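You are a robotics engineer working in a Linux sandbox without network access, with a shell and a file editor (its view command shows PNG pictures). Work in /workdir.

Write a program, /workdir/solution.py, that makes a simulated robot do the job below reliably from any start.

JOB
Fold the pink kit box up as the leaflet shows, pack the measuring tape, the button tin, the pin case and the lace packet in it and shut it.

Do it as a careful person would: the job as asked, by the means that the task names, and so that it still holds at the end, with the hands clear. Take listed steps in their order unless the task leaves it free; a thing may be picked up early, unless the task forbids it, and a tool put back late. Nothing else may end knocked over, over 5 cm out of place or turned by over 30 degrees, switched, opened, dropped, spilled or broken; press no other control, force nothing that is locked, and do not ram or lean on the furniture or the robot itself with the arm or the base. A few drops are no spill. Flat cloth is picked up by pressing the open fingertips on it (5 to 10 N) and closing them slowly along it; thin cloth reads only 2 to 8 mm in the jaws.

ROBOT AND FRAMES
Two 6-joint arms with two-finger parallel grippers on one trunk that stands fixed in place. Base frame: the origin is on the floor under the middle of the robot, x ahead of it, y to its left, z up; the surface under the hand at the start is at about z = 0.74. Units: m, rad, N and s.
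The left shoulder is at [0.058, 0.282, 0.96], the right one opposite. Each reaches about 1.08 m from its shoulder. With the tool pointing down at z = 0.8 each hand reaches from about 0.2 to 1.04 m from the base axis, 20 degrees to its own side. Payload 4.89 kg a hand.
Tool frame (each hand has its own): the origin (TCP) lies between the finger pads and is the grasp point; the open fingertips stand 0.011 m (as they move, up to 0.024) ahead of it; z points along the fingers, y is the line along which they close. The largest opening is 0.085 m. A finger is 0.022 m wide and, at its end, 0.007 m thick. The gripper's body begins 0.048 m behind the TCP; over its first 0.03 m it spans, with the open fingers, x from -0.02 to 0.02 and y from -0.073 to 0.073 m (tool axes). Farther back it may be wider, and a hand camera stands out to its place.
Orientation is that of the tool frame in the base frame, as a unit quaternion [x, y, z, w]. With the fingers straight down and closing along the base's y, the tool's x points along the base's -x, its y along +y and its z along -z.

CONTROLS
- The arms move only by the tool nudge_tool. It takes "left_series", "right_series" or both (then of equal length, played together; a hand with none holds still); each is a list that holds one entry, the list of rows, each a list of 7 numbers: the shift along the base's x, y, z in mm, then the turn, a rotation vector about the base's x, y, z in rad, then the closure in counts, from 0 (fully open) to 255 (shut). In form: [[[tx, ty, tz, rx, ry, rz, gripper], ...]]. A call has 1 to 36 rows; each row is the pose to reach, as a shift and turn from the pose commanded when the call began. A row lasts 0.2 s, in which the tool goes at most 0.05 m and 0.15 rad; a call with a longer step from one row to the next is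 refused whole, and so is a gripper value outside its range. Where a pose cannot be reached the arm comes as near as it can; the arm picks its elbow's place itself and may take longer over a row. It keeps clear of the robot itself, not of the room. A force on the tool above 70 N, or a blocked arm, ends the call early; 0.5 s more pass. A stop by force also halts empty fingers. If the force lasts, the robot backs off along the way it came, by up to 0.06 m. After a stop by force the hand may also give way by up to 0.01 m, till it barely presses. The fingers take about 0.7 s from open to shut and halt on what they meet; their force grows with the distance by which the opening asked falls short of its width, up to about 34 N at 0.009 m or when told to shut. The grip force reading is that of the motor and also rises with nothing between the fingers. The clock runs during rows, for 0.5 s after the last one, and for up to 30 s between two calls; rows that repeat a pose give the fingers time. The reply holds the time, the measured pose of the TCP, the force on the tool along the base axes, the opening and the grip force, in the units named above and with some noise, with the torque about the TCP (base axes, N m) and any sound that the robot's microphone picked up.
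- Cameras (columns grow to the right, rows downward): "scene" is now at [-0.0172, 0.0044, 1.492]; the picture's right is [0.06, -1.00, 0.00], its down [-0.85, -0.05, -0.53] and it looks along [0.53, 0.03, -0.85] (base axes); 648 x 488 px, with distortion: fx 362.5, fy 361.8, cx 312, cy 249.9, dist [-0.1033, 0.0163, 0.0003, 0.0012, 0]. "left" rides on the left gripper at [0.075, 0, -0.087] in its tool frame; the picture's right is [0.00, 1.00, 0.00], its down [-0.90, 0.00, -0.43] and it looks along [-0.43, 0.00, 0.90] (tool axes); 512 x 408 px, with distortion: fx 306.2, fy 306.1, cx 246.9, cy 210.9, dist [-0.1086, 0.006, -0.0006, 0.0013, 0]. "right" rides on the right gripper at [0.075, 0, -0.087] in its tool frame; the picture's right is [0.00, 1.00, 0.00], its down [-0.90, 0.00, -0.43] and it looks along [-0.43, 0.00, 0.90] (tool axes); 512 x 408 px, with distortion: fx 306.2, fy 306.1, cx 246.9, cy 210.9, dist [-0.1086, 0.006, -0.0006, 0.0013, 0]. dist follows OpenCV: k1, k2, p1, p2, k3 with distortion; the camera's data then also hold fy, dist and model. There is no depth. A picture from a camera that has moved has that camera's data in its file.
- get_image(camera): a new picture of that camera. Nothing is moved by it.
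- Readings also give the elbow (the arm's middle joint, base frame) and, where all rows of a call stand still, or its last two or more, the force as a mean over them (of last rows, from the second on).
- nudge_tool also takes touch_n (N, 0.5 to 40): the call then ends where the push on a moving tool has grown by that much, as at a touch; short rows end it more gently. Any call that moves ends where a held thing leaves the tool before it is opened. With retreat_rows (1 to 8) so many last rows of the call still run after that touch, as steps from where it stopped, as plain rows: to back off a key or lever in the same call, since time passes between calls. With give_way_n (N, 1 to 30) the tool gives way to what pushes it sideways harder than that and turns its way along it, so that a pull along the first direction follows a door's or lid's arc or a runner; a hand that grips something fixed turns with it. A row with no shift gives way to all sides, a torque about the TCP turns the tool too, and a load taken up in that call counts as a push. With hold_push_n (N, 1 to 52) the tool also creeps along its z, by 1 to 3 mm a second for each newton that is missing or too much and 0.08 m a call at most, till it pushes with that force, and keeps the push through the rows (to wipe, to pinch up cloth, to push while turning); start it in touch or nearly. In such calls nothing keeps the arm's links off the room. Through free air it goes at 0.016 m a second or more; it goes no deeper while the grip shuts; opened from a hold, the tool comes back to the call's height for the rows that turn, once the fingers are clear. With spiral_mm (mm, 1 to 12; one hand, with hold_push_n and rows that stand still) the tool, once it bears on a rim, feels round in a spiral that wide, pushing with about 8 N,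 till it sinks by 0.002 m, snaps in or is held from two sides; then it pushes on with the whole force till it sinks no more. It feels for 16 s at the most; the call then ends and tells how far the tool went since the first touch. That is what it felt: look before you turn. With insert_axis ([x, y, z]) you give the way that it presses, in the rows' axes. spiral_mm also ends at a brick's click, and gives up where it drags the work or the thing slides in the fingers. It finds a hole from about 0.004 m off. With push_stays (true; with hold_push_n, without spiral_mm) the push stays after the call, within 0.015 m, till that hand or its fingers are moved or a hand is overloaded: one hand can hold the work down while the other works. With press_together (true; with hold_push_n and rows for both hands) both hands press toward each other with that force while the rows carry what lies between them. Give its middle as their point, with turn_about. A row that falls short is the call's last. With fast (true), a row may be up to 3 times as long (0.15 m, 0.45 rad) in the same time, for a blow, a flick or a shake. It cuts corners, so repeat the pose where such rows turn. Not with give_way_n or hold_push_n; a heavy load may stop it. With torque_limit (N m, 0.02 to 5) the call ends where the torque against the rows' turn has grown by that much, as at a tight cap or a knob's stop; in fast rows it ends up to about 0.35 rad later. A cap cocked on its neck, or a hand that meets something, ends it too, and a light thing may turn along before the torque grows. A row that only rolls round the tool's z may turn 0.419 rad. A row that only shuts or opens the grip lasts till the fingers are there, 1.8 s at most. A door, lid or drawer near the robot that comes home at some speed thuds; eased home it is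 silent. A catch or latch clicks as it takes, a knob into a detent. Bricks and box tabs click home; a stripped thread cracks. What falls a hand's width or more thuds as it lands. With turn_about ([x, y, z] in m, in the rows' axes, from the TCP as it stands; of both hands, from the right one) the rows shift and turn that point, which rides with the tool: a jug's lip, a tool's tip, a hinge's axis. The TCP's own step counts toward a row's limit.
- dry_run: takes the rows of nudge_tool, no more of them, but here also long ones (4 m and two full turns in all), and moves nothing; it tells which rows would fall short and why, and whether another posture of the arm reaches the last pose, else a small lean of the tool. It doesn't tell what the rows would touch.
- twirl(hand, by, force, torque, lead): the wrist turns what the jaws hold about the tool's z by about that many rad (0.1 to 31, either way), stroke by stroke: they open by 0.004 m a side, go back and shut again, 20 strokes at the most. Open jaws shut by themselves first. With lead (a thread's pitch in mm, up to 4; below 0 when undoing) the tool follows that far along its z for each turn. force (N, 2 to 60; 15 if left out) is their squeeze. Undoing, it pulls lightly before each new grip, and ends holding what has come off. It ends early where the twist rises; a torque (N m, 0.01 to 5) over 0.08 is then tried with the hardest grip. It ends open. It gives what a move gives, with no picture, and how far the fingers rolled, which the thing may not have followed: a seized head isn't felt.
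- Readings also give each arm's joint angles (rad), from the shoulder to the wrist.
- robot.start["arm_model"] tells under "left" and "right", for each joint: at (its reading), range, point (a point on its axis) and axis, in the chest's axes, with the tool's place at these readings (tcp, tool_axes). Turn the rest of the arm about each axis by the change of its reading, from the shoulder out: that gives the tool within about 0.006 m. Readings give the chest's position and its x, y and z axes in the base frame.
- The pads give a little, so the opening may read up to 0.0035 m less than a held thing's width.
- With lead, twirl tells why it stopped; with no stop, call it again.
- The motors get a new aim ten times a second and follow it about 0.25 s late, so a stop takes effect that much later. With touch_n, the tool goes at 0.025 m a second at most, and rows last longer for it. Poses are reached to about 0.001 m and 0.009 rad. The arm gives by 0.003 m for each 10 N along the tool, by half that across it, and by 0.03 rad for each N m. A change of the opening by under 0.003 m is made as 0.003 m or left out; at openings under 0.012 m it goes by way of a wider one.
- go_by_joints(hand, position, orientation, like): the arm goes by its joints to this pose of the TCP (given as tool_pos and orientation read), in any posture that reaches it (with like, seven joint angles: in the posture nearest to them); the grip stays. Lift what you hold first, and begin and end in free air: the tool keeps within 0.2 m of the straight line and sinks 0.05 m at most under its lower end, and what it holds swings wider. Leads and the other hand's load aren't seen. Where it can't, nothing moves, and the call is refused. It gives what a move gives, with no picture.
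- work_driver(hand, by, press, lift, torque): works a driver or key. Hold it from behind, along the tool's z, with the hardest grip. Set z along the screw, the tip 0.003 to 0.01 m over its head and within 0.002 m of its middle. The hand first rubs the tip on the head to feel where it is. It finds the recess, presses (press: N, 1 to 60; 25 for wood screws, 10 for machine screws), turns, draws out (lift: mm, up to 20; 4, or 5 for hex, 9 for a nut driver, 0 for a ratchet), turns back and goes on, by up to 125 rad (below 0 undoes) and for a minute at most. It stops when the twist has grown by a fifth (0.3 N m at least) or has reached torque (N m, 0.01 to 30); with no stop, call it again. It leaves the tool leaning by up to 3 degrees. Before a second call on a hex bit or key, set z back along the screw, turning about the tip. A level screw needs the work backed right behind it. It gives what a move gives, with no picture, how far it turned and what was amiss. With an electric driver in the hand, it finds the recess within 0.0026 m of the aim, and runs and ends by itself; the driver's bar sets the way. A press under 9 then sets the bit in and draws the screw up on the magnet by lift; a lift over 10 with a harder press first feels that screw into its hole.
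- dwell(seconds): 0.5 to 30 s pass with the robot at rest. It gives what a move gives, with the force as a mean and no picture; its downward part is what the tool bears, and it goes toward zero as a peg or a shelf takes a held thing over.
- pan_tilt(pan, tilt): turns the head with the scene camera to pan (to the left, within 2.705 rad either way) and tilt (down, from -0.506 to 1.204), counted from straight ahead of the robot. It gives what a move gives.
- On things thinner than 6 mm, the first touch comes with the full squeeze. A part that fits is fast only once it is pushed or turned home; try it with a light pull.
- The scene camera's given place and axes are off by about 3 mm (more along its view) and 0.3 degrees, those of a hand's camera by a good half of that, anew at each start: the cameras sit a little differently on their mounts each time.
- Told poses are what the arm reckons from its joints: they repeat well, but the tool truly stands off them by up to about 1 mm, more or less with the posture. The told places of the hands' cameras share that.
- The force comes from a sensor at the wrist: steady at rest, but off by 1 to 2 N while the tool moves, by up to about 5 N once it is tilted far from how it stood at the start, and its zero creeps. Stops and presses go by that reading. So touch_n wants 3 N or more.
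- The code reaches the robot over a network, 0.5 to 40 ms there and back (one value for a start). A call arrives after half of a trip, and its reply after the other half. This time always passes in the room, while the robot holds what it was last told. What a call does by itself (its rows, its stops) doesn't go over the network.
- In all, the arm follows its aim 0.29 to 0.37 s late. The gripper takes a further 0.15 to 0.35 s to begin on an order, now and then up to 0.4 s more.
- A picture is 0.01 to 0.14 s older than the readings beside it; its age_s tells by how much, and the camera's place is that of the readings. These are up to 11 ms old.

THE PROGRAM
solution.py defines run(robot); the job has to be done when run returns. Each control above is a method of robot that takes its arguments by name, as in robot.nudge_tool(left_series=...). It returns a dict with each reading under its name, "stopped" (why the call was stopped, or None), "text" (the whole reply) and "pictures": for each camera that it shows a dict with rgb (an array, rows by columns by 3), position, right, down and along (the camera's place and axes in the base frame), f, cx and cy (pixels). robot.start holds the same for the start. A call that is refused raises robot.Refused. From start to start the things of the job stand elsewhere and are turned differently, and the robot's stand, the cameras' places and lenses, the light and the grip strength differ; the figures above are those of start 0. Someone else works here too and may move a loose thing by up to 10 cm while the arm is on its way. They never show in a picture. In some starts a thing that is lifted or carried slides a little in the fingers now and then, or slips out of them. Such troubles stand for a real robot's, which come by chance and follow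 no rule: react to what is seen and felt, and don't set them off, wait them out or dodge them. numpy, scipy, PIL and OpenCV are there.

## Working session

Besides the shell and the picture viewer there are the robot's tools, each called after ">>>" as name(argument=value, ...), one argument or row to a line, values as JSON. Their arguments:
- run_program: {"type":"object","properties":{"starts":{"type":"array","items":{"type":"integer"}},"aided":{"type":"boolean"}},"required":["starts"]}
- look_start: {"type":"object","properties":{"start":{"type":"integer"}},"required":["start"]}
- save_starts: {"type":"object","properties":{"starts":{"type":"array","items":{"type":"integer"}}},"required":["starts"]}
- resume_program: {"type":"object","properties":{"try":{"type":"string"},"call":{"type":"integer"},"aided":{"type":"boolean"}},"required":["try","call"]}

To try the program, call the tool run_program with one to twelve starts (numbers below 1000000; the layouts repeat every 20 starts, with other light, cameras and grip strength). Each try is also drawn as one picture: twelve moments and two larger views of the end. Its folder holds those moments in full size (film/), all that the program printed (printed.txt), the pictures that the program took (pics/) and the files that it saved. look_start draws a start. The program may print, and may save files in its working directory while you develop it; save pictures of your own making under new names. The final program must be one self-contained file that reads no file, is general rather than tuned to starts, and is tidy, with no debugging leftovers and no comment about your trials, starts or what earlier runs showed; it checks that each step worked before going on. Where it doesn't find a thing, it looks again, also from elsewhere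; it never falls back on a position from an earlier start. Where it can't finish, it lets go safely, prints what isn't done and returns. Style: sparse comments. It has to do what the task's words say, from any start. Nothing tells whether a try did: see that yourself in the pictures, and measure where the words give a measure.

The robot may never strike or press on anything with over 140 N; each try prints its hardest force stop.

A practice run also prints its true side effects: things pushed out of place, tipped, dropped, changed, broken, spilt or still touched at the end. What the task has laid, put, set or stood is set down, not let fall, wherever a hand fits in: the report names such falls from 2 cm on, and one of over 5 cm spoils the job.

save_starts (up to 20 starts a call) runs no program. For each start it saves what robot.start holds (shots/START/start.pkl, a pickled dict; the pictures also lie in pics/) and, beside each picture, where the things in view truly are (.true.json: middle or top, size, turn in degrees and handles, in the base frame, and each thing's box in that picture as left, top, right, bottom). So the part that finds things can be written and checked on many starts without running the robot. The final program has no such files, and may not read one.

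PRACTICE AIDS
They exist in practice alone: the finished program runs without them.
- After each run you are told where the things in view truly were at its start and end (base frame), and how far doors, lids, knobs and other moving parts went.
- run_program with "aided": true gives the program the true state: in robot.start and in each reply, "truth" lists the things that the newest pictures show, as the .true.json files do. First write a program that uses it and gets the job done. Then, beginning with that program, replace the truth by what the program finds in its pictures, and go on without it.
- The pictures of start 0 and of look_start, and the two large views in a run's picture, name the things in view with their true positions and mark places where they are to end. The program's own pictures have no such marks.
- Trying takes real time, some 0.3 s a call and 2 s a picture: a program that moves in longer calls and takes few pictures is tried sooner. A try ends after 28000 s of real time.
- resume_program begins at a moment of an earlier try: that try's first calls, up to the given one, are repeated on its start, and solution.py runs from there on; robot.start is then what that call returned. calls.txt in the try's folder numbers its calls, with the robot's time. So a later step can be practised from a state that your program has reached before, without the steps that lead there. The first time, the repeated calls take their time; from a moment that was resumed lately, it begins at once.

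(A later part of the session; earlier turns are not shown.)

```bash
cd /workdir && sed -n 285,320p src/f_job.py; cat src/c_find.py
```

```text
        self.make_room("front", "near wing", "far wing", "flap", "lid")
        return self.fold_ears("right", -1)

    def roll_wall(self, wall):
        """Raises the front wall and rolls its inner half down over the ears."""
        move, start = self.arms.move, self.angles.get("front wall", 0)
        try:
            if "inner wall" in self.angles:
                # Once rolled, the wall springs back to a low arch.
                wall.opening = 0
                move({"right": [wall.aim(105, 120), wall.aim(105, 51), wall.aim(55, 51)]})
                way = (-30, 51), (-40, 46), (-48, 36), (-52, 25)
            else:
                if start < 30:
                    self.lift_edge(wall, 10, 40)
                else:
                    move({"right": [wall.aim(105, 120), wall.aim(105, 45), wall.aim(75, 50)]})
                wall.opening = 0
                move({"right": [wall.aim(100 * c, 100 * s - 15) for c, s in map(cos_sin, range(50, 91, 10))]}, 8)
                way = (-25, 86), (-42, 86), (-55, 82), (-62, 70), (-64, 58), (-64, 50), (-63, 42), (-61, 34), (-55, 25)
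            move({"right": [wall.aim(*point) for point in (*way, (-47, 17), (-42, 17), (-36, 19))]}, 4)
            self.angles.update(ARCHED)
        finally:
            self.expect("front wall", 50, 6)

    def push_foot(self, step):
        """Pushes the inner wall's foot home; tells whether it was there to be pushed."""
        self.arms.move({"right": [foot_finger(-54, 12), foot_finger(-53), foot_finger(-59)]}, 3 * step)
        for y in (-85, -87.5, -90, -92.5):
            try:
                self.arms.move({"right": [foot_finger(y)]}, step)
                if self.arms.force("right")[1] > 18:
                    break
            except Stopped as stop:
                # The foot's snapping over the floor can jolt the other hand off its push.
                if "left hand" not in str(stop):
def calibrate(views, pose):
    """Corrections (shift, rotation; camera axes) to each hand camera's mount, from views of the flat blank."""
    edges = []
    for _, view in views:
        own, _, agreeing = fit_box(view, pose, {}, {})
        if agreeing < 60 or np.linalg.norm(own[:2] - pose[:2]) > 12:
            return None
        edges.append(outline_edges(view, own, {}, 3))
    spread = np.array([20, 20, 5] + [2, 2, 3, 0.003, 0.003, 0.003] * 2)

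    def mounts(state):
        return dict(zip(HANDS, state[3:].reshape(2, 6)))

    def misses(state):
        rows = [state / spread]
        for (hand, view), (weights, normals, seen) in zip(views, edges):
            corrected = view.remounted(mounts(state)[hand])
            pixels = corrected.pixel(weights @ np.vstack(view.faces(pose + state[:3], {})))
            rows.append(np.arctan(((pixels - seen) * normals).sum(1)) / 2)
        return np.concatenate(rows)

    state = least_squares(misses, np.zeros(15), x_scale=spread).x
    return mounts(state) if np.all(abs(state) < 4 * spread) else None


def find_leaflet(view):
    """Pose of the leaflet's foot, from the two large drawings in its lowest row."""
    mask = cv2.morphologyEx((view.pink & (view.red > 0.25)).astype(np.uint8), cv2.MORPH_CLOSE, np.ones((3, 3)))
    _, _, stats, centres = cv2.connectedComponentsWithStats(mask)
    points = view.point(centres[1:], 37.5)
    areas = stats[1:, 4] * (np.linalg.norm(points - view.eye, axis=1) / view.focal[0]) ** 2
    drawings = points[(areas > 3000) & (areas < 7000) & (points[:, 0] > 450), :2]
    pairs = [(a, b) for a in drawings for b in drawings
             if abs(np.linalg.norm(a - b) - 203) < 16 and a[1] - b[1] > 150]
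    if not pairs:
        return None
    a, b = min(pairs, key=lambda pair: pair[0][0] + pair[1][0])
    yaw = np.degrees(np.arctan2(b[0] - a[0], a[1] - b[1])) + 0.8
    return np.array([*placed([*(a + b) / 2, yaw], [(-35, 0)])[0], yaw])


def find_tray(view):
    cell, reach = 4, 192
    grey = (abs(view.red) < 0.14) & (abs(view.blue) < 0.18)
    slate = grey * np.clip((view.blue - view.red - 0.04) / 0.08, 0, 1) * np.clip((0.9 - view.bright) / 0.25, 0, 1)
    layer, corner = view.overhead(slate, (520, -150), 420, cell, 8)

    def template(yaw):
        inner, outer = (stamp_of([placed([0, 0, yaw], rectangle(320 + m, 130 + m))], reach, cell) for m in (0, 32))
        return inner / inner.sum() - (outer - inner) / (outer - inner).sum()

    pose, score = best_match(layer, corner, cell, np.arange(-90, 90, 2.0), template)
    return pose if score > 0.22 else None


def find_table_edge(view):
    """Pose of a point on the table's near edge, its x pointing onto the table."""
    layer, corner = view.overhead(np.clip(view.bright, 0.45, 0.75), (300, 0), 400, 4, 0)
    beyond = np.roll(cv2.blur(layer, (1, 25)), -15, 0)
    rise = np.roll(layer, -3, 0) - np.roll(layer, 1, 0) + beyond - 0.75
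    columns = np.arange(25, 176)
    lines = [(row, yaw) for row in range(50, 150) for yaw in np.arange(-20, 20.1, 0.5)]
    scores = [rise[np.round(row - (columns - 100) * np.tan(np.radians(yaw))).astype(int), columns].mean()
              for row, yaw in lines]
    row, yaw = lines[np.argmax(scores)]
    return np.array([corner[0] + 4 * (row + 1), 0, yaw]) if max(scores) > 0.08 else None


Item = namedtuple("Item", "name width length height round spot colour")
Lie = namedtuple("Lie", "pose height top normal yaw width")
ITEMS = (
    Item("measuring tape", 50, 50, 17, True, (35, 39),
         lambda v: (v.blue < -0.33) & ((v.red > 0.03) | v.glaring) & (v.red < -v.blue)),
    Item("button tin", 48, 48, 20, True, (-35, 42), lambda v: np.clip((v.blue - v.red - 0.2) / 0.3, 0, 1)),
    Item("pin case", 40, 62, 18, False, (36, -28),
         lambda v: (v.red > 0.5) & (v.red - 2 * v.blue > 0.65) & (v.blue > -0.45)),
    Item("lace packet", 42, 72, 17, False, (-36, -25), lambda v: (v.red < -0.18) & (v.blue < -0.1)),
)


def item_outline(item, margin=0):
    if item.round:
        return (item.width / 2 + margin) * np.transpose(cos_sin(np.arange(0, 360, 15)))
    return rectangle(item.width + 2 * margin, item.length + 2 * margin)


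def find_item(view, item, guess, shift, least=0.45):
    """Pose (x runs across its width) of an item that lies flat within shift of a guess, or None."""
    top, colour = item.height + CARD, item.colour(view)
    pose, ringed = np.array([*guess[:2], 0.0]), item.name == "button tin"

    def template(yaw):
        lean = (view.eye[:2] - pose[:2]) * item.height / (view.eye[2] - CARD)
        shapes = [placed([0, 0, yaw], item_outline(item, margin)) for margin in (0, 9)]
        hulls = [np.vstack([shape, shape + lean]) for shape in shapes]
        inner, outer = (stamp_of([hull[ConvexHull(hull).vertices]], 76, cell) for hull in hulls)
        band = outer - inner
        if ringed:
            inner -= stamp_of([item_outline(item, -3)], 76, cell)
        return inner / inner.sum() - 1.5 * band / band.sum()

    for cell, reach, swing, step in ((3, 3 * int(shift / 3) + 78, 90, 10), (1, 90, 10, 2)):
        layer, corner = view.overhead(colour, pose, reach, cell, top)
        yaws = [0] if item.round else pose[2] + np.arange(-swing, swing + 1, step)
        pose, score = best_match(layer, corner, cell, yaws, template)
    return pose if score > least / (1 + ringed) else None


def item_pixels(view, item, near):
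    """Pixels of the largest patch of an item's colour around a point."""
    circle = near + 75 * np.c_[np.transpose(cos_sin(np.arange(0, 360, 30))), np.zeros(12)]
    mask = (item.colour(view) > 0.5) * painted(view.size, [view.pixel(circle)])
    if item.name == "button tin":
        _, patches = cv2.connectedComponents(cv2.dilate(mask, np.ones((9, 9))))
    else:
        _, patches = cv2.connectedComponents(cv2.morphologyEx(mask, cv2.MORPH_OPEN, np.ones((3, 3))))
    patches = patches * mask
    sizes = np.bincount(patches.ravel(), minlength=2)[1:]
    return np.argwhere(patches == sizes.argmax() + 1)[:, ::-1] if sizes.max() > 120 else None


def fit_item(views, item, guess):
    """How an item lies, flat or not, from its outlines in several pictures; None if they don't fit it.

    Yaw and width are those of its most level axis, along which it can be gripped when it is tilted.
    """
    near, ways = np.array([*guess[:2], 15]), np.array(cos_sin(np.arange(0, 360, 10)))
    patches = [item_pixels(view, item, near) for view in views]
    if any(patch is None for patch in patches):
        return None
    seen = np.concatenate([(patch @ ways).max(0) for patch in patches])
    corners = np.array([(*point, z * item.height / 2) for point in item_outline(item) for z in (-1, 1)])

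    def misses(state):
        axes = cv2.Rodrigues(state[3:] / 30)[0]
        points = state[:3] + corners @ axes.T
        reaches = np.concatenate([(view.pixel(points) @ ways).max(0) for view in views])
        return np.r_[reaches - seen - 1, 20 * axes[:2, 2], [min(points[:, 2].min(), 0)] * 8]

    starts = [turn("z", guess[2] + yaw) * turn(axis, tilt) for yaw in (0, 60, 120)
              for axis in "xy" for tilt in ((-50, 0, 50, 90) if axis == "x" else (-50, 50, 90))]
    fit = min((least_squares(misses, np.r_[near, 30 * start.as_rotvec()], loss="soft_l1", max_nfev=25)
               for start in starts), key=lambda fit: fit.cost)
    if np.median(abs(fit.fun)) > 2.5:
        return None
    centre, axes = fit.x[:3], cv2.Rodrigues(fit.x[3:] / 30)[0]
    across, along, normal = axes.T
    if item.round:
        across = np.cross(normal, UP)
    level, width = across, item.width
    if abs(across[2]) > abs(along[2]) + 0.2:
        level, width = along, item.length
    yaw = np.degrees(np.arctan2(level[1], level[0]))
    return Lie(np.array([*centre[:2], yaw + 90 * (width > item.width)]), centre[2],
               centre[2] + (corners @ axes[2]).max(), normal * np.copysign(1, normal[2]), yaw, width)
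```

```bash
cd /workdir && cat src/d_arms.py src/e_plan.py
```

```text
# ---------------------------------------------------------------- moving

Aim = namedtuple("Aim", "point rotation opening")
WIDEST = 85.3
DOWN = Rotation.from_quat([0, 1, 0, 0])
ACROSS = {"left": turn("z", -90) * DOWN, "right": turn("z", 90) * DOWN}
LEANING = {"left": turn("x", -35) * ACROSS["left"], "right": turn("x", 35) * ACROSS["right"]}


def finger_reach(opening):
    """How far the fingertips stand ahead of the tool point."""
    return np.sqrt(57 ** 2 - (opening / 2 - 5.5) ** 2) - 32.4


def tips(point, rotation, opening=0, offset=(0, 0, 0)):
    """Aim that brings a spot of the fingertips (offset from their middle, tool axes) to a point."""
    return Aim(np.asarray(point, float) - rotation.apply(finger_reach(opening) * UP + offset), rotation, opening)


def camera_over(y, yaw=0, x=0, height=350):
    rotation = turn("z", yaw) * turn("y", 13) * DOWN
    return Aim(np.array([x, y, height]) - rotation.apply([75, 0, -87]), rotation, WIDEST)


class Arms:
    """Takes the hands through aims given in a frame (x, y, yaw) on the table."""

    def __init__(self, robot):
        self.robot, self.reading, self.aim = robot, robot.start, {}
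        self.frame, self.clicks = np.zeros(3), 0
        for hand in HANDS:
            self.aim[hand] = Aim(*self.measured(hand), self.opening(hand))

    def measured(self, hand):
        return np.array(self.reading[hand + "_tool_pos"]) * 1000 - TABLE, Rotation.from_quat(
            self.reading[hand + "_orientation"])

    def opening(self, hand):
        return self.reading[hand + "_opening"] * 1000

    def force(self, hand):
        return turn("z", -self.frame[2]).apply(self.reading[hand + "_contact_force"])

    def settle(self, hand):
        self.aim[hand] = Aim(*self.measured(hand), self.aim[hand].opening)

    def here(self, hand):
        point, rotation = self.measured(hand)
        return Aim(np.array([*relative(self.frame, point), point[2]]), turn("z", -self.frame[2]) * rotation,
                   self.aim[hand].opening)

    def tip(self, hand, offset=(0, 0, 0)):
        point, rotation, opening = self.here(hand)
        return point + rotation.apply(finger_reach(opening) * UP + offset)

    def on_table(self, paths):
        return {hand: [Aim(np.array([*placed(self.frame, [point])[0], point[2]]), turn("z", self.frame[2]) * rotation,
                           opening) for point, rotation, opening in aims] for hand, aims in paths.items()}

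    def rows(self, hand, aims, step, swing):
        last, rows = self.aim[hand], []
        for point, rotation, opening in aims:
            spin = (rotation * last.rotation.inv()).as_rotvec()
            count = max(1, int(np.ceil(max(np.linalg.norm(point - last.point) / step, np.linalg.norm(spin) / swing))))
            rows += [Aim(last.point + (point - last.point) * share, Rotation.from_rotvec(spin * share) * last.rotation,
                         opening) for share in np.arange(1, count + 1) / count]
            last = rows[-1]
        return rows

    def planned(self, paths, step, swing, wait=0):
        plans = {hand: self.rows(hand, aims, step, swing) for hand, aims in paths.items()}
        count = max(map(len, plans.values())) + wait
        return {hand: rows + rows[-1:] * (count - len(rows)) for hand, rows in plans.items()}

    def series(self, plans):
        return {hand + "_series": [[[*map(float, row.point - self.aim[hand].point),
                                     *map(float, (row.rotation * self.aim[hand].rotation.inv()).as_rotvec()),
                                     int(np.clip(round(255 * (1 - row.opening / WIDEST)), 0, 255))] for row in rows]]
                for hand, rows in plans.items()}

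    def can_reach(self, paths):
        reply = self.robot.dry_run(**self.series(self.planned(self.on_table(paths), 1e4, 10)))
        return "every row is in reach" in reply["text"]

    def move(self, paths, step=45, swing=0.14, wait=0, laden=False, roughly=False, **options):
        """Moves one hand or both, step mm to a row, then waits some rows. A rough move may fall short."""
        plans = self.planned(self.on_table(paths), step, swing, wait)
        for _ in range(30):
            batch = {hand: rows[:36] for hand, rows in plans.items()}
            self.reading = self.robot.nudge_tool(**self.series(batch), **options)
            self.clicks += self.reading["text"].count("click")
            stop, short = self.reading["stopped"] or "", "out of reach" in self.reading["text"]
            for hand, rows in batch.items():
                self.aim[hand] = rows[-1]
                point, rotation = self.measured(hand)
                miss = np.linalg.norm(point - rows[-1].point)
                astray = miss > 2.5 or (rotation * rows[-1].rotation.inv()).magnitude() > 0.03
                unloaded = np.linalg.norm(self.force(hand)) < 2 + miss / 2
                if stop or short or "hold_push_n" in options or (astray and unloaded):
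                    self.settle(hand)
            done = 36
            if "held thing" in stop and not laden:
                # Card that slides off the fingertips counts as a thing let go.
                done = int(re.search(r"row (\d+)", stop)[1]) - 1
            elif "as much as was asked" in stop:
                return
            elif stop or (short and not roughly):
                raise Stopped(stop or "out of reach")
            left_over = {hand: rows[done:] for hand, rows in plans.items()}
            if not any(left_over.values()):
                return
            plans = self.planned(left_over, 48, 0.145)
        raise Stopped("the move keeps being stopped")

    def press(self, hand, force):
        """Presses straight down and leaves the push on."""
        self.move({hand: [self.here(hand)] * 6}, hold_push_n=force, push_stays=True, insert_axis=[0, 0, -1])
        if self.force(hand)[2] < force / 2:
            raise Stopped("nothing to press on")

    def risen(self, hand, height):
        """Aim straight above a hand, with its fingertips at this height at least."""
        aim = self.here(hand)
        return aim._replace(point=aim.point + max(0, height - self.tip(hand)[2]) * UP)


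class Flap:
    """A flap with the two fingertips that work it, in the plane square to its crease."""

    def __init__(self, hand, name, edge, length, rotation):
        self.hand, self.name, self.length, self.rotation, self.opening = hand, name, length, rotation, 40
        self.out = np.array([*PANELS[name].outward, 0.0])
        self.along = np.array([-self.out[1], abs(self.out[0]), 0])
        self.hinge = np.array([*edge, 0.0]) - length * self.out
        self.offset = np.array([-11 * np.sign(rotation.apply([1, 0, 0]) @ self.out), 0, 0])

    def aim(self, out, up, further=0, higher=0):
        """One fingertip's inner edge at (out, up) from the crease, the other's further out and higher."""
        skew = np.cross(self.along, unit((self.opening + 5.3) * self.along + further * self.out + higher * UP))
        point = self.hinge + (out + further / 2) * self.out + (up + higher / 2) * UP
        return tips(point, Rotation.from_rotvec(skew) * self.rotation, self.opening, self.offset)

    def where(self, arms):
        point = arms.tip(self.hand, self.offset) - self.hinge
        return point @ self.out, point[2]

    def arc(self, first, last):
        """Aims that push the flap's outer face from one angle to another."""
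        aims = []
        for angle in [*range(first, last, 10), last]:
            c, s = cos_sin(angle)
            if angle <= 90:
                aims.append(self.aim(self.length * c + 1.5 * s, max(1.5, self.length * s - 1.5 * c - 10.5)))
            else:
                aims.append(self.aim((self.length - 11) * c + 1.5 * s, 1.5 + (self.length - 11) * s - 1.5 * c))
        return aims


def side_flap(hand, x):
    return Flap(hand, SIDE[x], (139.5 * x, 28 if hand == "left" else -28), 48, DOWN)


def ear_sweep(x, y, first, last):
    """Aims for the shut fingers that swing an ear about its upright crease."""
    aims = []
    for angle in np.linspace(first, last, int(abs(last - first) / 15) + 2):
        c, s = cos_sin(angle)
        beside = 1.4 + 11 * abs(c) + 7 * abs(s)
        aims.append(tips((x * (95.5 - 40 * s + beside * c), y * (78 + 40 * c + beside * s), 10), DOWN))
    return aims


def foot_finger(y, z=8):
    """Aim for the shut fingers at the inner wall's foot; they lean to keep their links off its top."""
    return tips((0, y, z), turn("x", -10) * ACROSS["right"], 0, (11, 0, 0))


def flap_grip(angle, opening=0, back=0):
    """Aim for the left hand on the lid's flap, with back wall and lid raised together by an angle."""
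    c, s = cos_sin(angle)
    lean, radius = turn("x", angle - 28), 201.5 + min(1.5, angle / 2)
    return Aim(np.array([0, 81.5 + radius * c, 1.5 + radius * s]) + lean.apply((41 + back) * UP), lean * DOWN, opening)


def lid_finger(y, z):
    """Aim for the left hand's front fingertip; the other finger comes to stand behind the back wall."""
    return tips((0, y, z), turn("x", -35) * DOWN, 66, (0, -35.5, 0))


def on_lid(angle, along=None):
    c, s = cos_sin(angle)
    along = (53.6 + 1.5 * c) / s if along is None else along
    return lid_finger(81.5 - along * s + 1.5 * c, 49.5 + along * c + 1.5 * s)


def flap_finger(y, z):
    return tips((0, y, z), turn("x", 30) * ACROSS["right"], 0, (-11, 0, 0))


def on_flap(lid, flap, along):
    (c, s), (fc, fs) = cos_sin(lid), cos_sin(lid + flap)
    return flap_finger(81.5 - 153 * s - along * fs + 1.5 * fc, 49.5 + 153 * c + along * fc + 1.5 * fs)


# ---------------------------------------------------------------- finding room

# What a step asks of the box's place, as points of the box frame: (point, distance) to keep from the
# left arm's foot, points that a hand must reach before the trunk, points to be free, points on the table.
Need = namedtuple("Need", "aloof ahead free borne")
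LEFT_FOOT = np.array([60.0, 420.0])


def side_need(hand, x):
    y = 28 if hand == "left" else -28
    aloof = [((157 * x, y), 285)] if hand == "left" else [((157 * x, y), 265), ((0, 195), 298)]
    return Need(aloof, [(157 * x, y)], [(169 * x, y - 30), (169 * x, y + 30)], [(100 * x, y)])


def wing_need(x):
    return Need([((146 * x, 230), 285), ((30 * x, 230), 285)], [(146 * x, 230)],
                [(157 * x, 200), (157 * x, 260)], [(100 * x, 200), (100 * x, 260)])


NEEDS = {
    "near side": side_need("left", -1),
    "far side": side_need("left", 1),
    "back ears": Need([((-124, 110), 285), ((-95, 130), 280)], [(-124, 110)], [(140, 110)], [(-91, 80)]),
    "front": Need([((0, 165), 298)], [(-124, -110), (-130, 15)],
                  [(-30, -211), (30, -211), (140, -110), (-140, -110)], [(-91, -81), (0, -182)]),
    "near wing": wing_need(-1),
    "far wing": wing_need(1),
    "flap": Need([((0, 341), 285)], [(0, 341)], [(-30, 352), (30, 352)], [(-60, 300)]),
    "lid": Need([((0, 380), 305), ((0, 250), 290)], [(-130, 0)],
                [(30, 352), (-25, -155), (25, -155)], [(-91, -81), (-91, 81)]),
}


def distance_to(pose, size, points):
    beyond = abs(relative(pose, points)) - np.array(size) / 2
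    return np.linalg.norm(np.maximum(beyond, 0), axis=-1) + np.minimum(beyond.max(-1), 0)


def distance_to_item(item, pose, points):
    if item.round:
        return np.linalg.norm(points - pose[:2], axis=-1) - item.width / 2
    return distance_to(pose, (item.width, item.length), points)


def reachable(yaw):
    """Of the two yaws of a closing line, the one that suits the right wrist."""
    return wrapped(yaw + 30, 180) - 30


def finger_marks(opening):
    """Points round the two fingertips, closing along x."""
    return np.array([(x * (opening / 2 + depth), y) for x in (-1, 1) for depth in (0, 9) for y in (-11, 0, 11)])


class Room:
    """What stands around the box, and where the box can lie for a step."""

    def __init__(self, leaflet, tray, edge):
        self.leaflet, self.tray, self.edge = leaflet, tray, edge
        self.items, self.homes, self.packed = {}, {}, set()

    def clearance(self, points):
        easel = np.array([*placed(self.leaflet, [(100, 0)])[0], self.leaflet[2]])
        gaps = [distance_to(easel, (200, 430), points), distance_to(self.tray, (320, 130), points)]
        gaps += [distance_to_item(item, pose, points) for item, pose in self.items.items() if item not in self.packed]
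        return np.min(gaps, axis=(0, -1))

    def margin(self, poses, need):
        points, distances = zip(*need.aloof)
        return np.min([(np.linalg.norm(placed(poses, points) - LEFT_FOOT, axis=-1) - distances).min(-1),
                       placed(poses, need.ahead)[..., 0].min(-1) - 215,
                       self.clearance(placed(poses, need.free)) - 7,
                       relative(self.edge, placed(poses, need.borne))[..., 0].min(-1) - 5,
                       560 - placed(poses, need.free)[..., 1].max(-1)], axis=0)

    def place_for(self, pose, angles, needs):
        """The way (a list of poses) to a place that suits the first need and as many as can be of the next."""
        corners = np.vstack([corners for corners, _ in folded(np.zeros(3), angles).values()])[:, :2]
        hull = corners[ConvexHull(corners).vertices]
        rim = np.vstack([np.linspace(a, b, int(np.linalg.norm(b - a) / 12) + 2)
                         for a, b in zip(hull, np.roll(hull, 1, 0))])
        grid = np.stack(np.meshgrid(np.arange(330, 600, 6.0), np.arange(-20, 240, 6.0), np.arange(-30, 31, 3.0)), -1)
        grid = grid.reshape(-1, 3)
        grid = grid[(self.margin(grid, needs[0]) > 1) & (placed(grid, [(0, 323)])[:, 0, 1] < 510)]
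        gaps = self.clearance(placed(grid, rim))
        grid, gaps = grid[gaps > 10], gaps[gaps > 10]
        margins = np.minimum.accumulate([self.margin(grid, need) for need in needs])
        score = (np.where(margins > 1, 20 + np.minimum(margins, 15), 0).sum(0) + np.minimum(gaps, 30) / 2
                 - np.linalg.norm(grid[:, :2] - pose[:2], axis=1) / 25 - abs(grid[:, 2]) / 5)
        least = min(8, self.clearance(placed(pose, rim)) - 1)
        for goal in grid[np.argsort(-score)[:400]]:
            for via in ((pose + goal) / 2, [goal[0], *pose[1:]], [*goal[:2], pose[2]], [pose[0], *goal[1:]]):
                way = np.vstack([np.linspace(pose, via, 6)[1:], np.linspace(via, goal, 6)[1:]])
                if self.clearance(placed(way, rim)).min() >= least:
                    return way
        return None

    def gap_to_others(self, item, points):
        gaps = [distance_to_item(other, pose, points).min(-1) for other, pose in self.items.items() if other != item]
        return np.min([np.full(points.shape[:-2], 50.0), *gaps], axis=0)

    def grasp_for(self, item, box):
        """Yaw of the closing line, width between the fingers and their clearance, for the best grasp."""
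        pose = self.items[item]
        if item.round:
            options = [(box[2] + extra, item.width) for extra in range(-90, 90, 15)]
        else:
            options = [(pose[2], item.width), (pose[2] + 90, item.length)]
        rated = []
        for yaw, width in options:
            yaw = reachable(yaw)
            marks = placed([*pose[:2], yaw], finger_marks(min(width + 14, WIDEST)))
            gap = min(self.gap_to_others(item, marks), abs(distance_to(box, (180, 152), marks)).min() - 8)
            rated.append((min(gap, 8) - abs(yaw - box[2]) / 40 - 6 * (width > item.width), yaw, width, gap))
        return max(rated)[1:]

    def spot_for(self, item, box, width):
        """A free spot on the box's floor (box frame) as near as can be to the item's own."""
        length = item.width + item.length - width
        outline = item_outline(item) if item.round else rectangle(width, length)
        outline = np.vstack([outline, (outline + np.roll(outline, 1, 0)) / 2, [(0, 0)], finger_marks(width + 8)])
        reach = 61 - width / 2
        spots = np.stack(np.meshgrid(np.arange(-reach, reach + 1, 2), np.arange(length / 2 - 63, 71 - length / 2)), -1)
        spots = spots.reshape(-1, 2)
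        gaps = self.gap_to_others(item, placed(box, spots[:, None] + outline))
        return spots[np.argmax(10 * np.minimum(gaps, 5) - np.linalg.norm(spots - item.spot, axis=1))]
```

```bash
cd /workdir && cat src/z_dev.py build.py t14.py t18.py; ls runs | tail -20
```

```text
# ---- dev wrapper
import pickle as _pk, base64 as _b64, time as _time, traceback as _tb
np.set_printoptions(precision=1, suppress=True, linewidth=200)
_SHORT={'left side':'near side','right side':'far side','left lid wing':'near wing','right lid wing':'far wing','lid flap':'flap'}
for _a,_b in (('left','near'),('right','far')):
    for _e in ('front','back'): _SHORT[f'{_a} {_e} ear']=f'{_b} {_e} ear'
def _ab(n): return ''.join(w[0] for w in n.split())+('g' if 'wing' in n else '')
class _Spy:
    def __init__(s,robot,n0): s.r=robot; s.start=robot.start; s.Refused=robot.Refused; s.n=n0; s.truth={}; s.t=robot.start['t']; s.pic=None; s.log=open('moves.txt','w')
    def __getattr__(s,k):
        f=getattr(s.r,k)
        def call(**kw):
            r=f(**kw); s.n+=1; s.t=r.get('t',s.t)
            if k=='get_image':
                s.truth={t['name']:t for t in r.get('truth') or []}; s.pic=r['pictures'][kw['camera']]
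                if _SAVE: _pk.dump((s.pic,s.truth),open('v%03d.pkl'%s.n,'wb'))
            elif k=='nudge_tool':
                ex=[l[:110] for l in r['text'].split('\n') if ('stopped' in l or 'heard' in l or 'out of reach' in l) and 'as much as' not in l]
                if ex: s.say('!',ex)
                A=_job.arms; A.reading=r; fr=[x for x in _tb.extract_stack() if x.name not in('move','call','press','_mv','_mv2')][-1]
                T={t['name']:t for t in r.get('truth') or []}
                print(s.n,'%.1f'%s.t,fr.name,*[f"{h[0]}{A.tip(h)} F{A.force(h)} o{A.opening(h):.1f}" if h+'_series' in kw else f"{h[0]}F{A.force(h)}@{A.tip(h)}" for h in HANDS if h+'_series' in kw or (_job.held and _job.held[0]==h)],
                      *[f"{_ab(_SHORT.get(n[13:],n[13:]))}={t['now']:.0f}" for n,t in T.items() if 'now' in t and n.startswith('pink')],file=s.log,flush=True)
            return r
        return call
    def say(s,*a): print(s.n,'%.0f'%s.t,*a,file=s.log,flush=True); print(s.n,'%.0f'%s.t,*a,file=_out,flush=True)
_out=open('dev.txt','w')
_locate=Job.locate
def _loc(self,view,shift=128):
    uns=list(self.unsure); pre=(self.pose.copy(),dict(self.angles),dict(self.slack),uns,dict(self.mounts)); ok=_locate(self,view,shift); T=self.robot.truth
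    if _SAVE: _pk.dump(pre,open('p%03d.pkl'%self.robot.n,'wb'))
    b=T.get('pink kit box'); err=self.pose-[b['centre'][0]*1000,b['centre'][1]*1000,b['yaw']] if b else ''
    tr={_SHORT.get(n[13:],n[13:]):t['now'] for n,t in T.items() if 'now' in t and n.startswith('pink')}
    self.robot.say('see',ok,_agree[0],self.pose,err,*[f"{_ab(n)}{'*'*(n in uns)}={a:.0f}"+(f"/{tr[n]:.0f}" if n in tr else '') for n,a in self.angles.items() if n in uns or (n in tr and abs(tr[n]-a)>5)])
    return ok
Job.locate=_loc
_fit=fit_box; _agree=[0]
def fit_box(*a):
    r=_fit(*a); _agree[0]=r[2]; return r
_fi=fit_item
def fit_item(views,item,guess,*a):
    t0=_time.time(); L=_fi(views,item,guess,*a); t=_job.robot.truth.get(item.name)
    tr=(np.array(t['centre'])*1000-TABLE,t['yaw'],t['tilt']) if t else None
    if L is None: _job.robot.say('item',item.name,None,tr)
    else: _job.robot.say('item',item.name,'box',relative(_job.pose,L.pose),'z %.1f tilt %.0f w %d'%(L.height,np.degrees(np.arccos(min(1,L.normal[2]))),L.width),*(('err',np.r_[L.pose[:2],L.height]-tr[0],'yaw %.0f'%wrapped(L.pose[2]-tr[1]-90,180),'true tilt',tr[2]) if t else ()),'%.1fs'%(_time.time()-t0))
    return L
def _state(j):
    ix=lambda i:ITEMS.index(i); A=j.arms
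    return dict(n=j.robot.n,job={k:getattr(j,k) for k in('mounts','angles','slack','unsure','heights','held','todo')},frame=A.frame,aim={h:(a.point,a.rotation.as_quat(),a.opening) for h,a in A.aim.items()},
        room=(j.room.leaflet,j.room.tray,j.room.edge),items={ix(i):p for i,p in j.room.items.items()},packed=[ix(i) for i in j.room.packed],homes={ix(i):p for i,p in j.room.homes.items()})
_attempt=Job.attempt
def _att(self,name):
    self.robot.say('==',name,'real %.0f'%(_time.time()-_T0)); _pk.dump(_state(self),open('state_%s.pkl'%name.replace(' ','_'),'wb'))
    if name==_UNTIL: raise SystemExit
    _attempt(self,name)
Job.attempt=_att
_print=print
def print(*a,**k):
    if 'file' not in k: _job.robot.say('PRINT',*a)
    _print(*a,**k)
_run=run; _Job=Job; _T0=_time.time()
def Job(robot):
    global _job
    _job=_Job(robot)
    if _RESUME:
        s=_pk.loads(_b64.b64decode(_RESUME)); robot.n=s['n']; _job.__dict__.update(s['job']); _job.arms.frame=s['frame']
        _job.arms.aim={h:Aim(p,Rotation.from_quat(q),o) for h,(p,q,o) in s['aim'].items()}
        _job.room=Room(*s['room']); _job.room.items={ITEMS[i]:p for i,p in s['items'].items()}; _job.room.packed={ITEMS[i] for i in s['packed']}
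        if 'homes' in s: _job.room.homes={ITEMS[i]:p for i,p in s['homes'].items()}
        else: _job.room.items={ITEMS[3-i]:p for i,p in s['items'].items()}; _job.room.homes=dict(_job.room.items); _job.todo=[n for n in _job.todo if n not in [i.name for i in ITEMS]][:-1]+[i.name for i in ITEMS]+['shut lid']
        _job.survey=lambda:None
    return _job
def run(robot):
    try: _run(_Spy(robot,0))
    except SystemExit: pass
    except Exception: _print(_tb.format_exc()[-1500:])

_move=Arms.move
def _mv(self,paths,step=45,swing=0.14,wait=0,laden=False,**o):
    D=_X.get('drops',{}).get(_job.todo[0] if _job.todo else '',[]) if laden and wait==1 else []
    if D:
        x,y=D.pop(0); a=paths['right']; e=a[-1]._replace(point=np.array([x,y,a[-1].point[2]]))
        _move(self,{'right':[*a[:-1],e]},step,swing,0,True); _job.robot.say('DEV DROP',x,y)
        _move(self,{'right':[e._replace(opening=e.opening+22)]*4}); raise Stopped('dev drop')
    return _move(self,paths,step,swing,wait,laden,**o)
Arms.move=_mv
_pf=_Job.push_foot
def _pf2(self,step):
    if _X.get('foot'):
        k=_X['foot'].pop(0)
        if k==1: raise Stopped('dev foot')
        if k==2:
            self.arms.settle('left'); self.arms.press('left',52)
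        if k==3: step=5
    return _pf(self,step)
_Job.push_foot=_pf2

_move2=Arms.move; _cnt={}
def _mv2(self,paths,*a,**o):
    name=_job.todo[0] if _job.todo else ''
    who=[x.name for x in _tb.extract_stack()]
    if _X.get('notuck') and who[-2]=='tuck_flap' and _job.tries<=_X['notuck'] and len(paths)==2: paths={'left':paths['left']}
    _move2(self,paths,*a,**o)
    S=_X.get('stop',{}).get(name)
    if S and 'let_go' not in who and 'look' not in who and 'withdraw' not in who:
        _cnt[name]=_cnt.get(name,0)+1
        if _cnt[name]>=S[0]: S.pop(0); _cnt[name]=0; _job.robot.say('DEV STOP in',who[-2]); raise Stopped('dev stop')
Arms.move=_mv2
_survey=_Job.survey
def _sv(self):
    _survey(self)
    if _X.get('fuzz'):
        g=np.random.default_rng(int(abs(self.pose[0])*1000)%100000)
        top={'first side':14,'second side':12,'back ears':6,'front ears':12,'front wall':20,'near wing':13,'far wing':9,'flap':13,'raise lid':8,'shut lid':17,'measuring tape':8,'lace packet':8}
        _X['stop']={k:[int(g.integers(2,n+1))] for k,n in top.items()}; self.robot.say(_X['stop'])
_Job.survey=_sv
import sys,glob,base64,pickle
# usage: build.py final | dev [state.pkl|-] [until]
src=''.join(open(f).read() for f in sorted(glob.glob('/workdir/src/[a-f]_*.py')))
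if sys.argv[1]=='dev':
    res=None
    if len(sys.argv)>2 and sys.argv[2]!='-':
        raw=open(sys.argv[2],'rb').read(); res=base64.b64encode(raw).decode(); print('resume at call',pickle.loads(raw)['n'])
    src+=f"\n_RESUME={res!r}\n_UNTIL={(sys.argv[3] if len(sys.argv)>3 else None)!r}\n_SAVE=True\n_X={sys.argv[4] if len(sys.argv)>4 else '{}'}\n"+open('/workdir/src/z_dev.py').read()
open('/workdir/solution.py','w').write(src); compile(src,'s','exec')
import pickle,sys,numpy as np,cv2
exec(''.join(open(f'src/{n}.py').read() for n in ('a_base','b_vision','c_find','d_arms','e_plan')))
d=sys.argv[1]; out=[]
for n in sys.argv[2:]:
    pic,T=pickle.load(open(f'{d}/v{n}.pkl','rb')); pose,ang,slack,uns,mounts=pickle.load(open(f'{d}/p{n}.pkl','rb'))
    v=View(pic).remounted(mounts['left'])
    a=pic['rgb'][...,::-1].copy()
    for c in v.faces(pose,ang): cv2.polylines(a,[np.round(v.pixel(c)).astype(np.int32)],True,(0,255,0),1)
    e=((v.evidence()+1)*127).astype(np.uint8)
    out.append(np.vstack([a,cv2.cvtColor(e,cv2.COLOR_GRAY2BGR)]))
    print(n,pose,search_box(v,pose,ang,128,30))
cv2.imwrite('pics/t14.png',np.hstack(out))
import pickle,sys,numpy as np,cv2,glob,os,types
np.set_printoptions(precision=1,suppress=True,linewidth=200); cv2.setNumThreads(1)
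S=sys.argv[1]; G=float(sys.argv[2]); step=int(sys.argv[3])
exec(''.join(open(f'{S}/{n}.py').read() for n in ('a_base','b_vision','c_find','d_arms','e_plan','f_job')))
SH={'left side':'near side','right side':'far side','left lid wing':'near wing','right lid wing':'far wing','lid flap':'flap'}
for a,b in (('left','near'),('right','far')):
    for e in ('front','back'): SH[f'{a} {e} ear']=f'{b} {e} ear'
def expose(pic,G):
    if not G: return pic
    rgb=pic['rgb'].astype(np.float32); w=np.percentile(cv2.GaussianBlur(rgb,(0,0),.7)[...,1],90)
    if w>225: return pic
    return {**pic,'rgb':np.clip(rgb*G/w+np.random.randn(*rgb.shape)*1.0,0,255).astype(np.uint8)}
fs=sorted(glob.glob('runs/05[26]*/p[0-9]*.pkl')+glob.glob('runs/063*/p[0-9]*.pkl')); fs=[f for i,f in enumerate(fs) if (i%step==0 or (not G and 'start75' in f)) and not any(k in f for k in('052_start29','052_start34','056_start54'))]
E=[];A=[];bad=0
for f in fs:
    pic,T=pickle.load(open(f.replace('/p','/v'),'rb')); pose,ang,slack,uns,mounts=pickle.load(open(f,'rb'))
    if 'pink kit box' not in T: continue
    b=T['pink kit box']; tp=np.array([b['centre'][0]*1000,b['centre'][1]*1000,b['yaw']])
    ta={SH.get(n[13:],n[13:]):t['now'] for n,t in T.items() if 'now' in t and n.startswith('pink')}
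    calls=open(os.path.dirname(f)+'/calls.txt').read().split('\n'); n=int(f[-7:-4])
    line=[l for l in calls if l.strip().startswith(str(n)+' ') or l.strip().startswith(str(n)+':')or l.strip().startswith(str(n)+'\t')]
    cam='scene' if pic['rgb'].shape[0]!=408 else ('right' if os.path.exists(os.path.dirname(f)+'/pics/%03d_right.png'%n) else 'left')
    j=Job.__new__(Job); j.arms=types.SimpleNamespace(frame=pose); j.angles,j.slack,j.unsure=ang,slack,list(uns)
    ok=j.locate(View(expose(pic,G)).remounted(mounts[cam]),280 if cam=='scene' else 128)
    e=j.pose-tp; E.append(np.hypot(*e[:2])); ea={k:round(j.angles[k]-ta[k]) for k in uns if k in ta and k not in('wall top','inner wall') and not(k=='flap' and 'lid' in uns)}; A+=[abs(x) for x in ea.values()]
    if not ok or E[-1]>4 or abs(e[2])>2 or any(abs(x)>12 for x in ea.values()): bad+=1; print(f,cam,ok,e,ea) if bad<12 else 0
print(S,G,len(E),'bad',bad,'err',np.percentile(E,[50,90,99]),'ang',np.percentile(A,[50,90,99]))
059_start54
060_start54
061_start54
062_start54
063_start62
063_start65
063_start66
063_start69
063_start70
063_start72
063_start73
063_start74
063_start75
063_start94
068_start74
069_start74
070_start75
070_start81
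070_start83
070_start88
```

```bash
cd /workdir && for s in 75 81 88 83; do echo "== $s"; sed -n '/== shut lid/,$p' runs/070_start$s/dev.txt | cut -c1-200; done
```

```text
== 75
340 653 == shut lid real 819
343 659 see True 222 [518.7 111.8  -1.2] [-0.3 -0.2 -0.2] nbe=80/87
347 671 DEV STOP in bring_lid_over
347 671 PRINT shut lid: dev stop
351 680 see True 44 [523.6 253.3  -1.8] [  4.6 141.3  -0.8] nbe=80/87 nwg=104/98 f*=15/58 bw*=59/27 l*=44/-1
353 683 see True 41 [520.9 281.4   2.9] [  1.9 169.4   3.9] nwg=104/98 f=15/58 l=46/-1
355 684 see True 61 [523.6 277.1  -1.2] [  4.6 165.1  -0.2] nwg=104/98 f=15/58 l=46/-1
358 689 see True 38 [516.2 277.   11.8] [ -2.8 165.   12.8] nwg=104/98 f=15/58 l=48/-1
366 703 see False 4 [522. 184.   0.] [ 3. 72.  1.] nbe=80/87 nwg=104/98 f=15/58 bw=59/22 l=48/-1
368 706 see True 81 [549.7 298.  -13.6] [ 30.7 186.  -12.6] nwg=103/98 f=15/58 l=55/-1
370 708 see True 40 [514.9 279.4   5. ] [ -4.1 167.4   6. ] nwg=103/98 f=15/58 l=47/-1
372 709 see True 53 [517.8 282.8   3.7] [ -1.2 170.8   4.7] nwg=103/98 f=15/58 l=47/-1
372 709 PRINT shut lid: the box didn't come along
375 714 see True 50 [522.3 284.3  -1.2] [  3.3 172.3  -0.2] nwg=103/98 f=15/58 l=48/-1
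378 719 see True 68 [515.  269.5   6.1] [ -4.  157.5   7.1] nwg=103/98 f=15/58 l=49/-1
386 733 see True 33 [516.4 286.8   8.1] [ -2.6 174.8   9.1] nbe=80/87 nwg=103/98 f=15/58 bw=54/22 l=49/-1
388 735 see True 29 [507.  268.4  15.1] [-12.  156.4  16.1] nwg=103/98 f=15/58 l=49/-1
388 735 PRINT shut lid: the box didn't come along
391 739 see True 37 [525.4 278.6  -2.6] [  6.4 166.6  -1.6] ns=110/90 nwg=103/98 f=15/58 l=51/-1
394 744 see True 93 [512.3 284.5   6.5] [ -6.7 172.5   7.5] nwg=103/98 f=15/58 l=52/-1
402 758 see True 86 [518.1 266.8   4.8] [ -1.9 172.8   7.8] nwg=103/98 f=15/58 bw=48/24 l=48/-1
404 760 see True 28 [522.2 245.3   1.5] [  2.2 151.3   4.5] nwg=103/98 f=15/58 l=52/-1
404 760 PRINT shut lid: the box didn't come along
407 764 see True 49 [531.5 265.2  -7.8] [ 11.5 171.2  -4.8] nwg=103/98 f=15/58 l=51/-1
410 769 see True 75 [514.7 265.4   6.6] [ -5.3 171.4   9.6] nwg=103/98 f=15/58 l=53/-1
418 783 see True 80 [518.7 266.1   4.3] [ -1.3 172.1   7.3] nwg=103/98 f=15/58 bw=53/21 l=53/-1
420 785 see True 62 [521.2 265.5   2.7] [  1.2 171.5   5.7] nwg=103/98 f=15/58 l=56/-1
420 785 PRINT shut lid: the box didn't come along
423 791 see True 58 [526.4 268.2  -2.7] [  6.4 174.2   0.3] fs=97/90 nwg=103/98 f=15/58 l=56/-1
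426 796 see False 15 [526.4 268.2  -2.7] [  6.4 174.2   0.3] nwg=103/98 f=15/58 l=56/-1
428 799 see True 87 [541.9 234.6 -14.6] [ 21.9 140.6 -11.6] ns=105/90 fs=99/90 f=16/58
430 802 see True 28 [519.  255.    8.8] [ -1.  161.   11.8] nwg=103/98 f=16/58 l=54/-1
432 804 see True 30 [532.6 245.6 -11.9] [ 12.6 151.6  -8.9] f=16/58 l=52/-1
440 819 see True 66 [509.2 267.    5.3] [ -2.8 172.    8.3] f=16/58 bw=47/22 l=52/-1
442 821 see True 51 [513.7 246.6   1.9] [  1.7 151.6   4.9] f=16/58 l=51/-1
442 821 PRINT shut lid: the box didn't come along
442 821 PRINT Stopped: shut lid keeps going wrong. Not done: shut lid.
== 81
396 766 == shut lid real 959
399 772 see True 207 [426.  101.4   0. ] [0.  0.4 0. ] nbe=78/85
413 798 DEV STOP in tuck_flap
413 798 PRINT shut lid: dev stop
417 804 see True 28 [424.7  44.8  -1.7] [ -2.3 -55.2  -1.7] nbe=78/89 fbe=81/89 f*=110/92 bw*=33/86 l*=43/81
419 806 see False 12 [424.7  44.8  -1.7] [ -2.3 -55.2  -1.7] fbe=81/89 f=110/92 bw=33/86 l=43/81
421 808 see True 193 [427.5 101.3  -0.2] [ 0.5  1.3 -0.2] nbe=78/89 fbe=81/89 fs=84/90 bw=33/86 l=41/81
423 810 see False 12 [427.5 101.3  -0.2] [ 0.5  1.3 -0.2] nbe=78/89 fbe=81/89 fs=84/90 f=110/92 bw=33/86 l=41/81
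425 812 see True 64 [436.1  83.9  23.4] [  9.1 -16.1  23.4] nbe=78/89 fbe=80/89 f=110/92 bw=37/86 l=46/81
425 812 PRINT shut lid: the box can't be made out
428 816 see True 50 [427.4 100.6  -0.1] [ 0.4  0.6 -0.1] nbe=78/89 fbe=80/89 f=110/92 bw=37/86 l=46/81
431 820 see True 50 [426.5 100.9  -0.1] [-0.5  0.9 -0.1] nbe=78/89 fbe=80/89 f=110/92 bw=37/86 l=46/81
453 853 see True 100 [427.5 102.2  -0.2] [ 0.5  0.2 -0.2] nbe=78/89 f*=86/86 bw*=86/88 l*=109/94
453 853 PRINT The box is folded, packed and shut.
== 88
331 668 == shut lid real 838
334 674 see True 193 [456.3 105.7 -12.5] [0.3 0.7 0.5]
351 704 DEV STOP in tuck_flap
351 704 PRINT shut lid: dev stop
355 711 see True 73 [451.1  43.2 -12.6] [ -5.9 -62.8   0.4] fbe=83/89 fs=101/89 nbe=84/90 f*=114/87 bw*=39/87 l*=44/93
357 713 see True 44 [441.2  -1.9 -11.9] [ -15.8 -107.9    1.1] fbe=83/89 fs=101/89 f=114/87 l=44/93
359 714 see True 96 [466.1 113.2 -12.7] [9.1 7.2 0.3] fbe=83/89 fs=101/89 f=114/87 l=44/93
359 714 PRINT shut lid: the box can't be made out
362 720 see True 126 [463.4 104.4 -12.6] [ 6.4 -1.6  0.4] fbe=83/89 fs=101/89 bw=43/87 l=46/93
365 724 see True 30 [446.8  27.6 -12.9] [-10.2 -78.4   0.1] fbe=83/89 fs=101/89 bw=43/87 l=46/93
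367 726 see True 87 [460.   85.5 -12.5] [  3.  -20.5   0.5] fbe=83/89 fs=101/89 f=114/87 l=45/93
369 727 see True 43 [446.7  25.7 -12.3] [-10.3 -80.3   0.7] fbe=83/89 fs=101/89 f=114/87 bw=41/87 l=45/93
369 727 PRINT shut lid: the box can't be made out
372 732 see True 79 [456.9  73.6 -12.6] [ -0.1 -32.4   0.4] fbe=83/89 fs=101/89 f=114/87 l=45/93
374 733 see True 37 [442.4   9.2 -12.6] [-14.6 -96.8   0.4] fbe=83/89 fs=101/89 f=114/87 bw=40/87 l=45/93
376 735 see True 53 [445.7  22.2 -13.2] [-11.3 -83.8  -0.2] fbe=83/89 fs=101/89 f=114/87 l=44/93
379 740 see False 0 [445.7  22.2 -13.2] [-11.3 -83.8  -0.2] fbe=83/89 fs=101/89 f=114/87 l=44/93
381 743 see True 45 [475.1  91.4  10.2] [ 18.1 -14.6  23.2] fbe=83/89 fs=103/89 ns=82/91 bw=40/87 l=45/93
383 745 see False 0 [475.1  91.4  10.2] [ 18.1 -14.6  23.2] fbe=83/89 fs=103/89 f=114/87 bw=40/87 l=45/93
385 747 see True 26 [477.2  86.7  25.4] [ 20.2 -19.3  38.4] fbe=83/89 f=114/87 bw=36/87 l=42/93
387 750 see False 0 [477.2  86.7  25.4] [ 20.2 -19.3  38.4] fbe=83/89 fs=103/89 f=114/87 bw=36/87 l=42/93
389 752 see True 183 [467.7 114.   76.9] [10.7  8.  89.9] fbe=83/89 f=114/87 bw=44/87 l=42/93
389 752 PRINT shut lid: the box can't be made out
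392 757 see False 15 [467.7 114.   76.9] [10.7  8.  89.9] fbe=83/89 f=114/87 bw=44/87 l=42/93
394 760 see True 212 [466.6 114.3  78.1] [ 9.6  8.3 91.1] fbe=83/89 f=114/87 bw=44/87
396 763 see False 13 [466.6 114.3  78.1] [ 9.6  8.3 91.1] fbe=83/89 ns=81/91 f=114/87 bw=44/87 l=43/93
398 766 see True 73 [467.   99.5  89.3] [ 10.   -6.5 102.3] fbe=83/89 f=114/87 bw=46/87
400 770 see True 47 [523.6  98.   77.3] [66.6 -8.  90.3] fbe=83/89 f=114/87 bw=46/87 l=43/93
400 770 PRINT shut lid: the box can't be made out
403 776 see True 76 [512.5  96.   77.3] [ 55.5 -10.   90.3] fbe=83/89 fs=103/89 bw=48/87 l=44/93
406 783 see False 16 [512.5  96.   77.3] [ 55.5 -10.   90.3] fbe=83/89 fs=103/89 f=114/87 bw=48/87 l=44/93
408 786 see True 179 [466.9 113.5  77.4] [ 9.9  7.5 90.4] fbe=83/89 f=114/87 bw=45/87
410 789 see False 13 [466.9 113.5  77.4] [ 9.9  7.5 90.4] fbe=83/89 fs=106/89 f=114/87 bw=45/87 l=44/93
412 792 see True 198 [466.7 114.2  78.1] [ 9.7  8.2 91.1] fbe=83/89 nbe=84/90 f=114/87 bw=46/87
414 796 see False 11 [466.7 114.2  78.1] [ 9.7  8.2 91.1] fbe=83/89 nbe=84/90 ns=82/91 f=114/87 bw=46/87 l=44/93
416 798 see True 83 [467.8  99.9  89.2] [ 10.8  -6.1 102.2] fbe=83/89 nbe=84/90 f=114/87 bw=45/87
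416 798 PRINT shut lid: the box can't be made out
416 798 PRINT Stopped: shut lid keeps going wrong. Not done: shut lid.
== 83
339 661 == shut lid real 820
342 667 see True 202 [464.9 138.   -9.3] [-0.1 -2.  -0.3] nbe=82/89
354 690 DEV STOP in tuck_flap
354 690 PRINT shut lid: dev stop
356 692 ! ['stopped in row 3 (left hand): the held thing left the tool; the commanded pose is now the measured one']
359 697 see True 211 [467.2 145.   -9.7] [-0.8 -2.   0.3] nbe=82/89 f*=19/57 bw*=48/48 l*=40/41
362 702 see True 151 [467.1 145.   -9.6] [-0.9 -2.   0.4] nbe=82/89 f=16/57
377 725 ! ['stopped in row 3 (left hand): the held thing left the tool; the commanded pose is now the measured one']
385 737 see True 125 [467.7 144.5  -9.7] [-0.3 -1.5  0.3] nbe=82/89 f*=86/86 bw*=86/88 l*=95/94
385 737 PRINT The box is folded, packed and shut.
```

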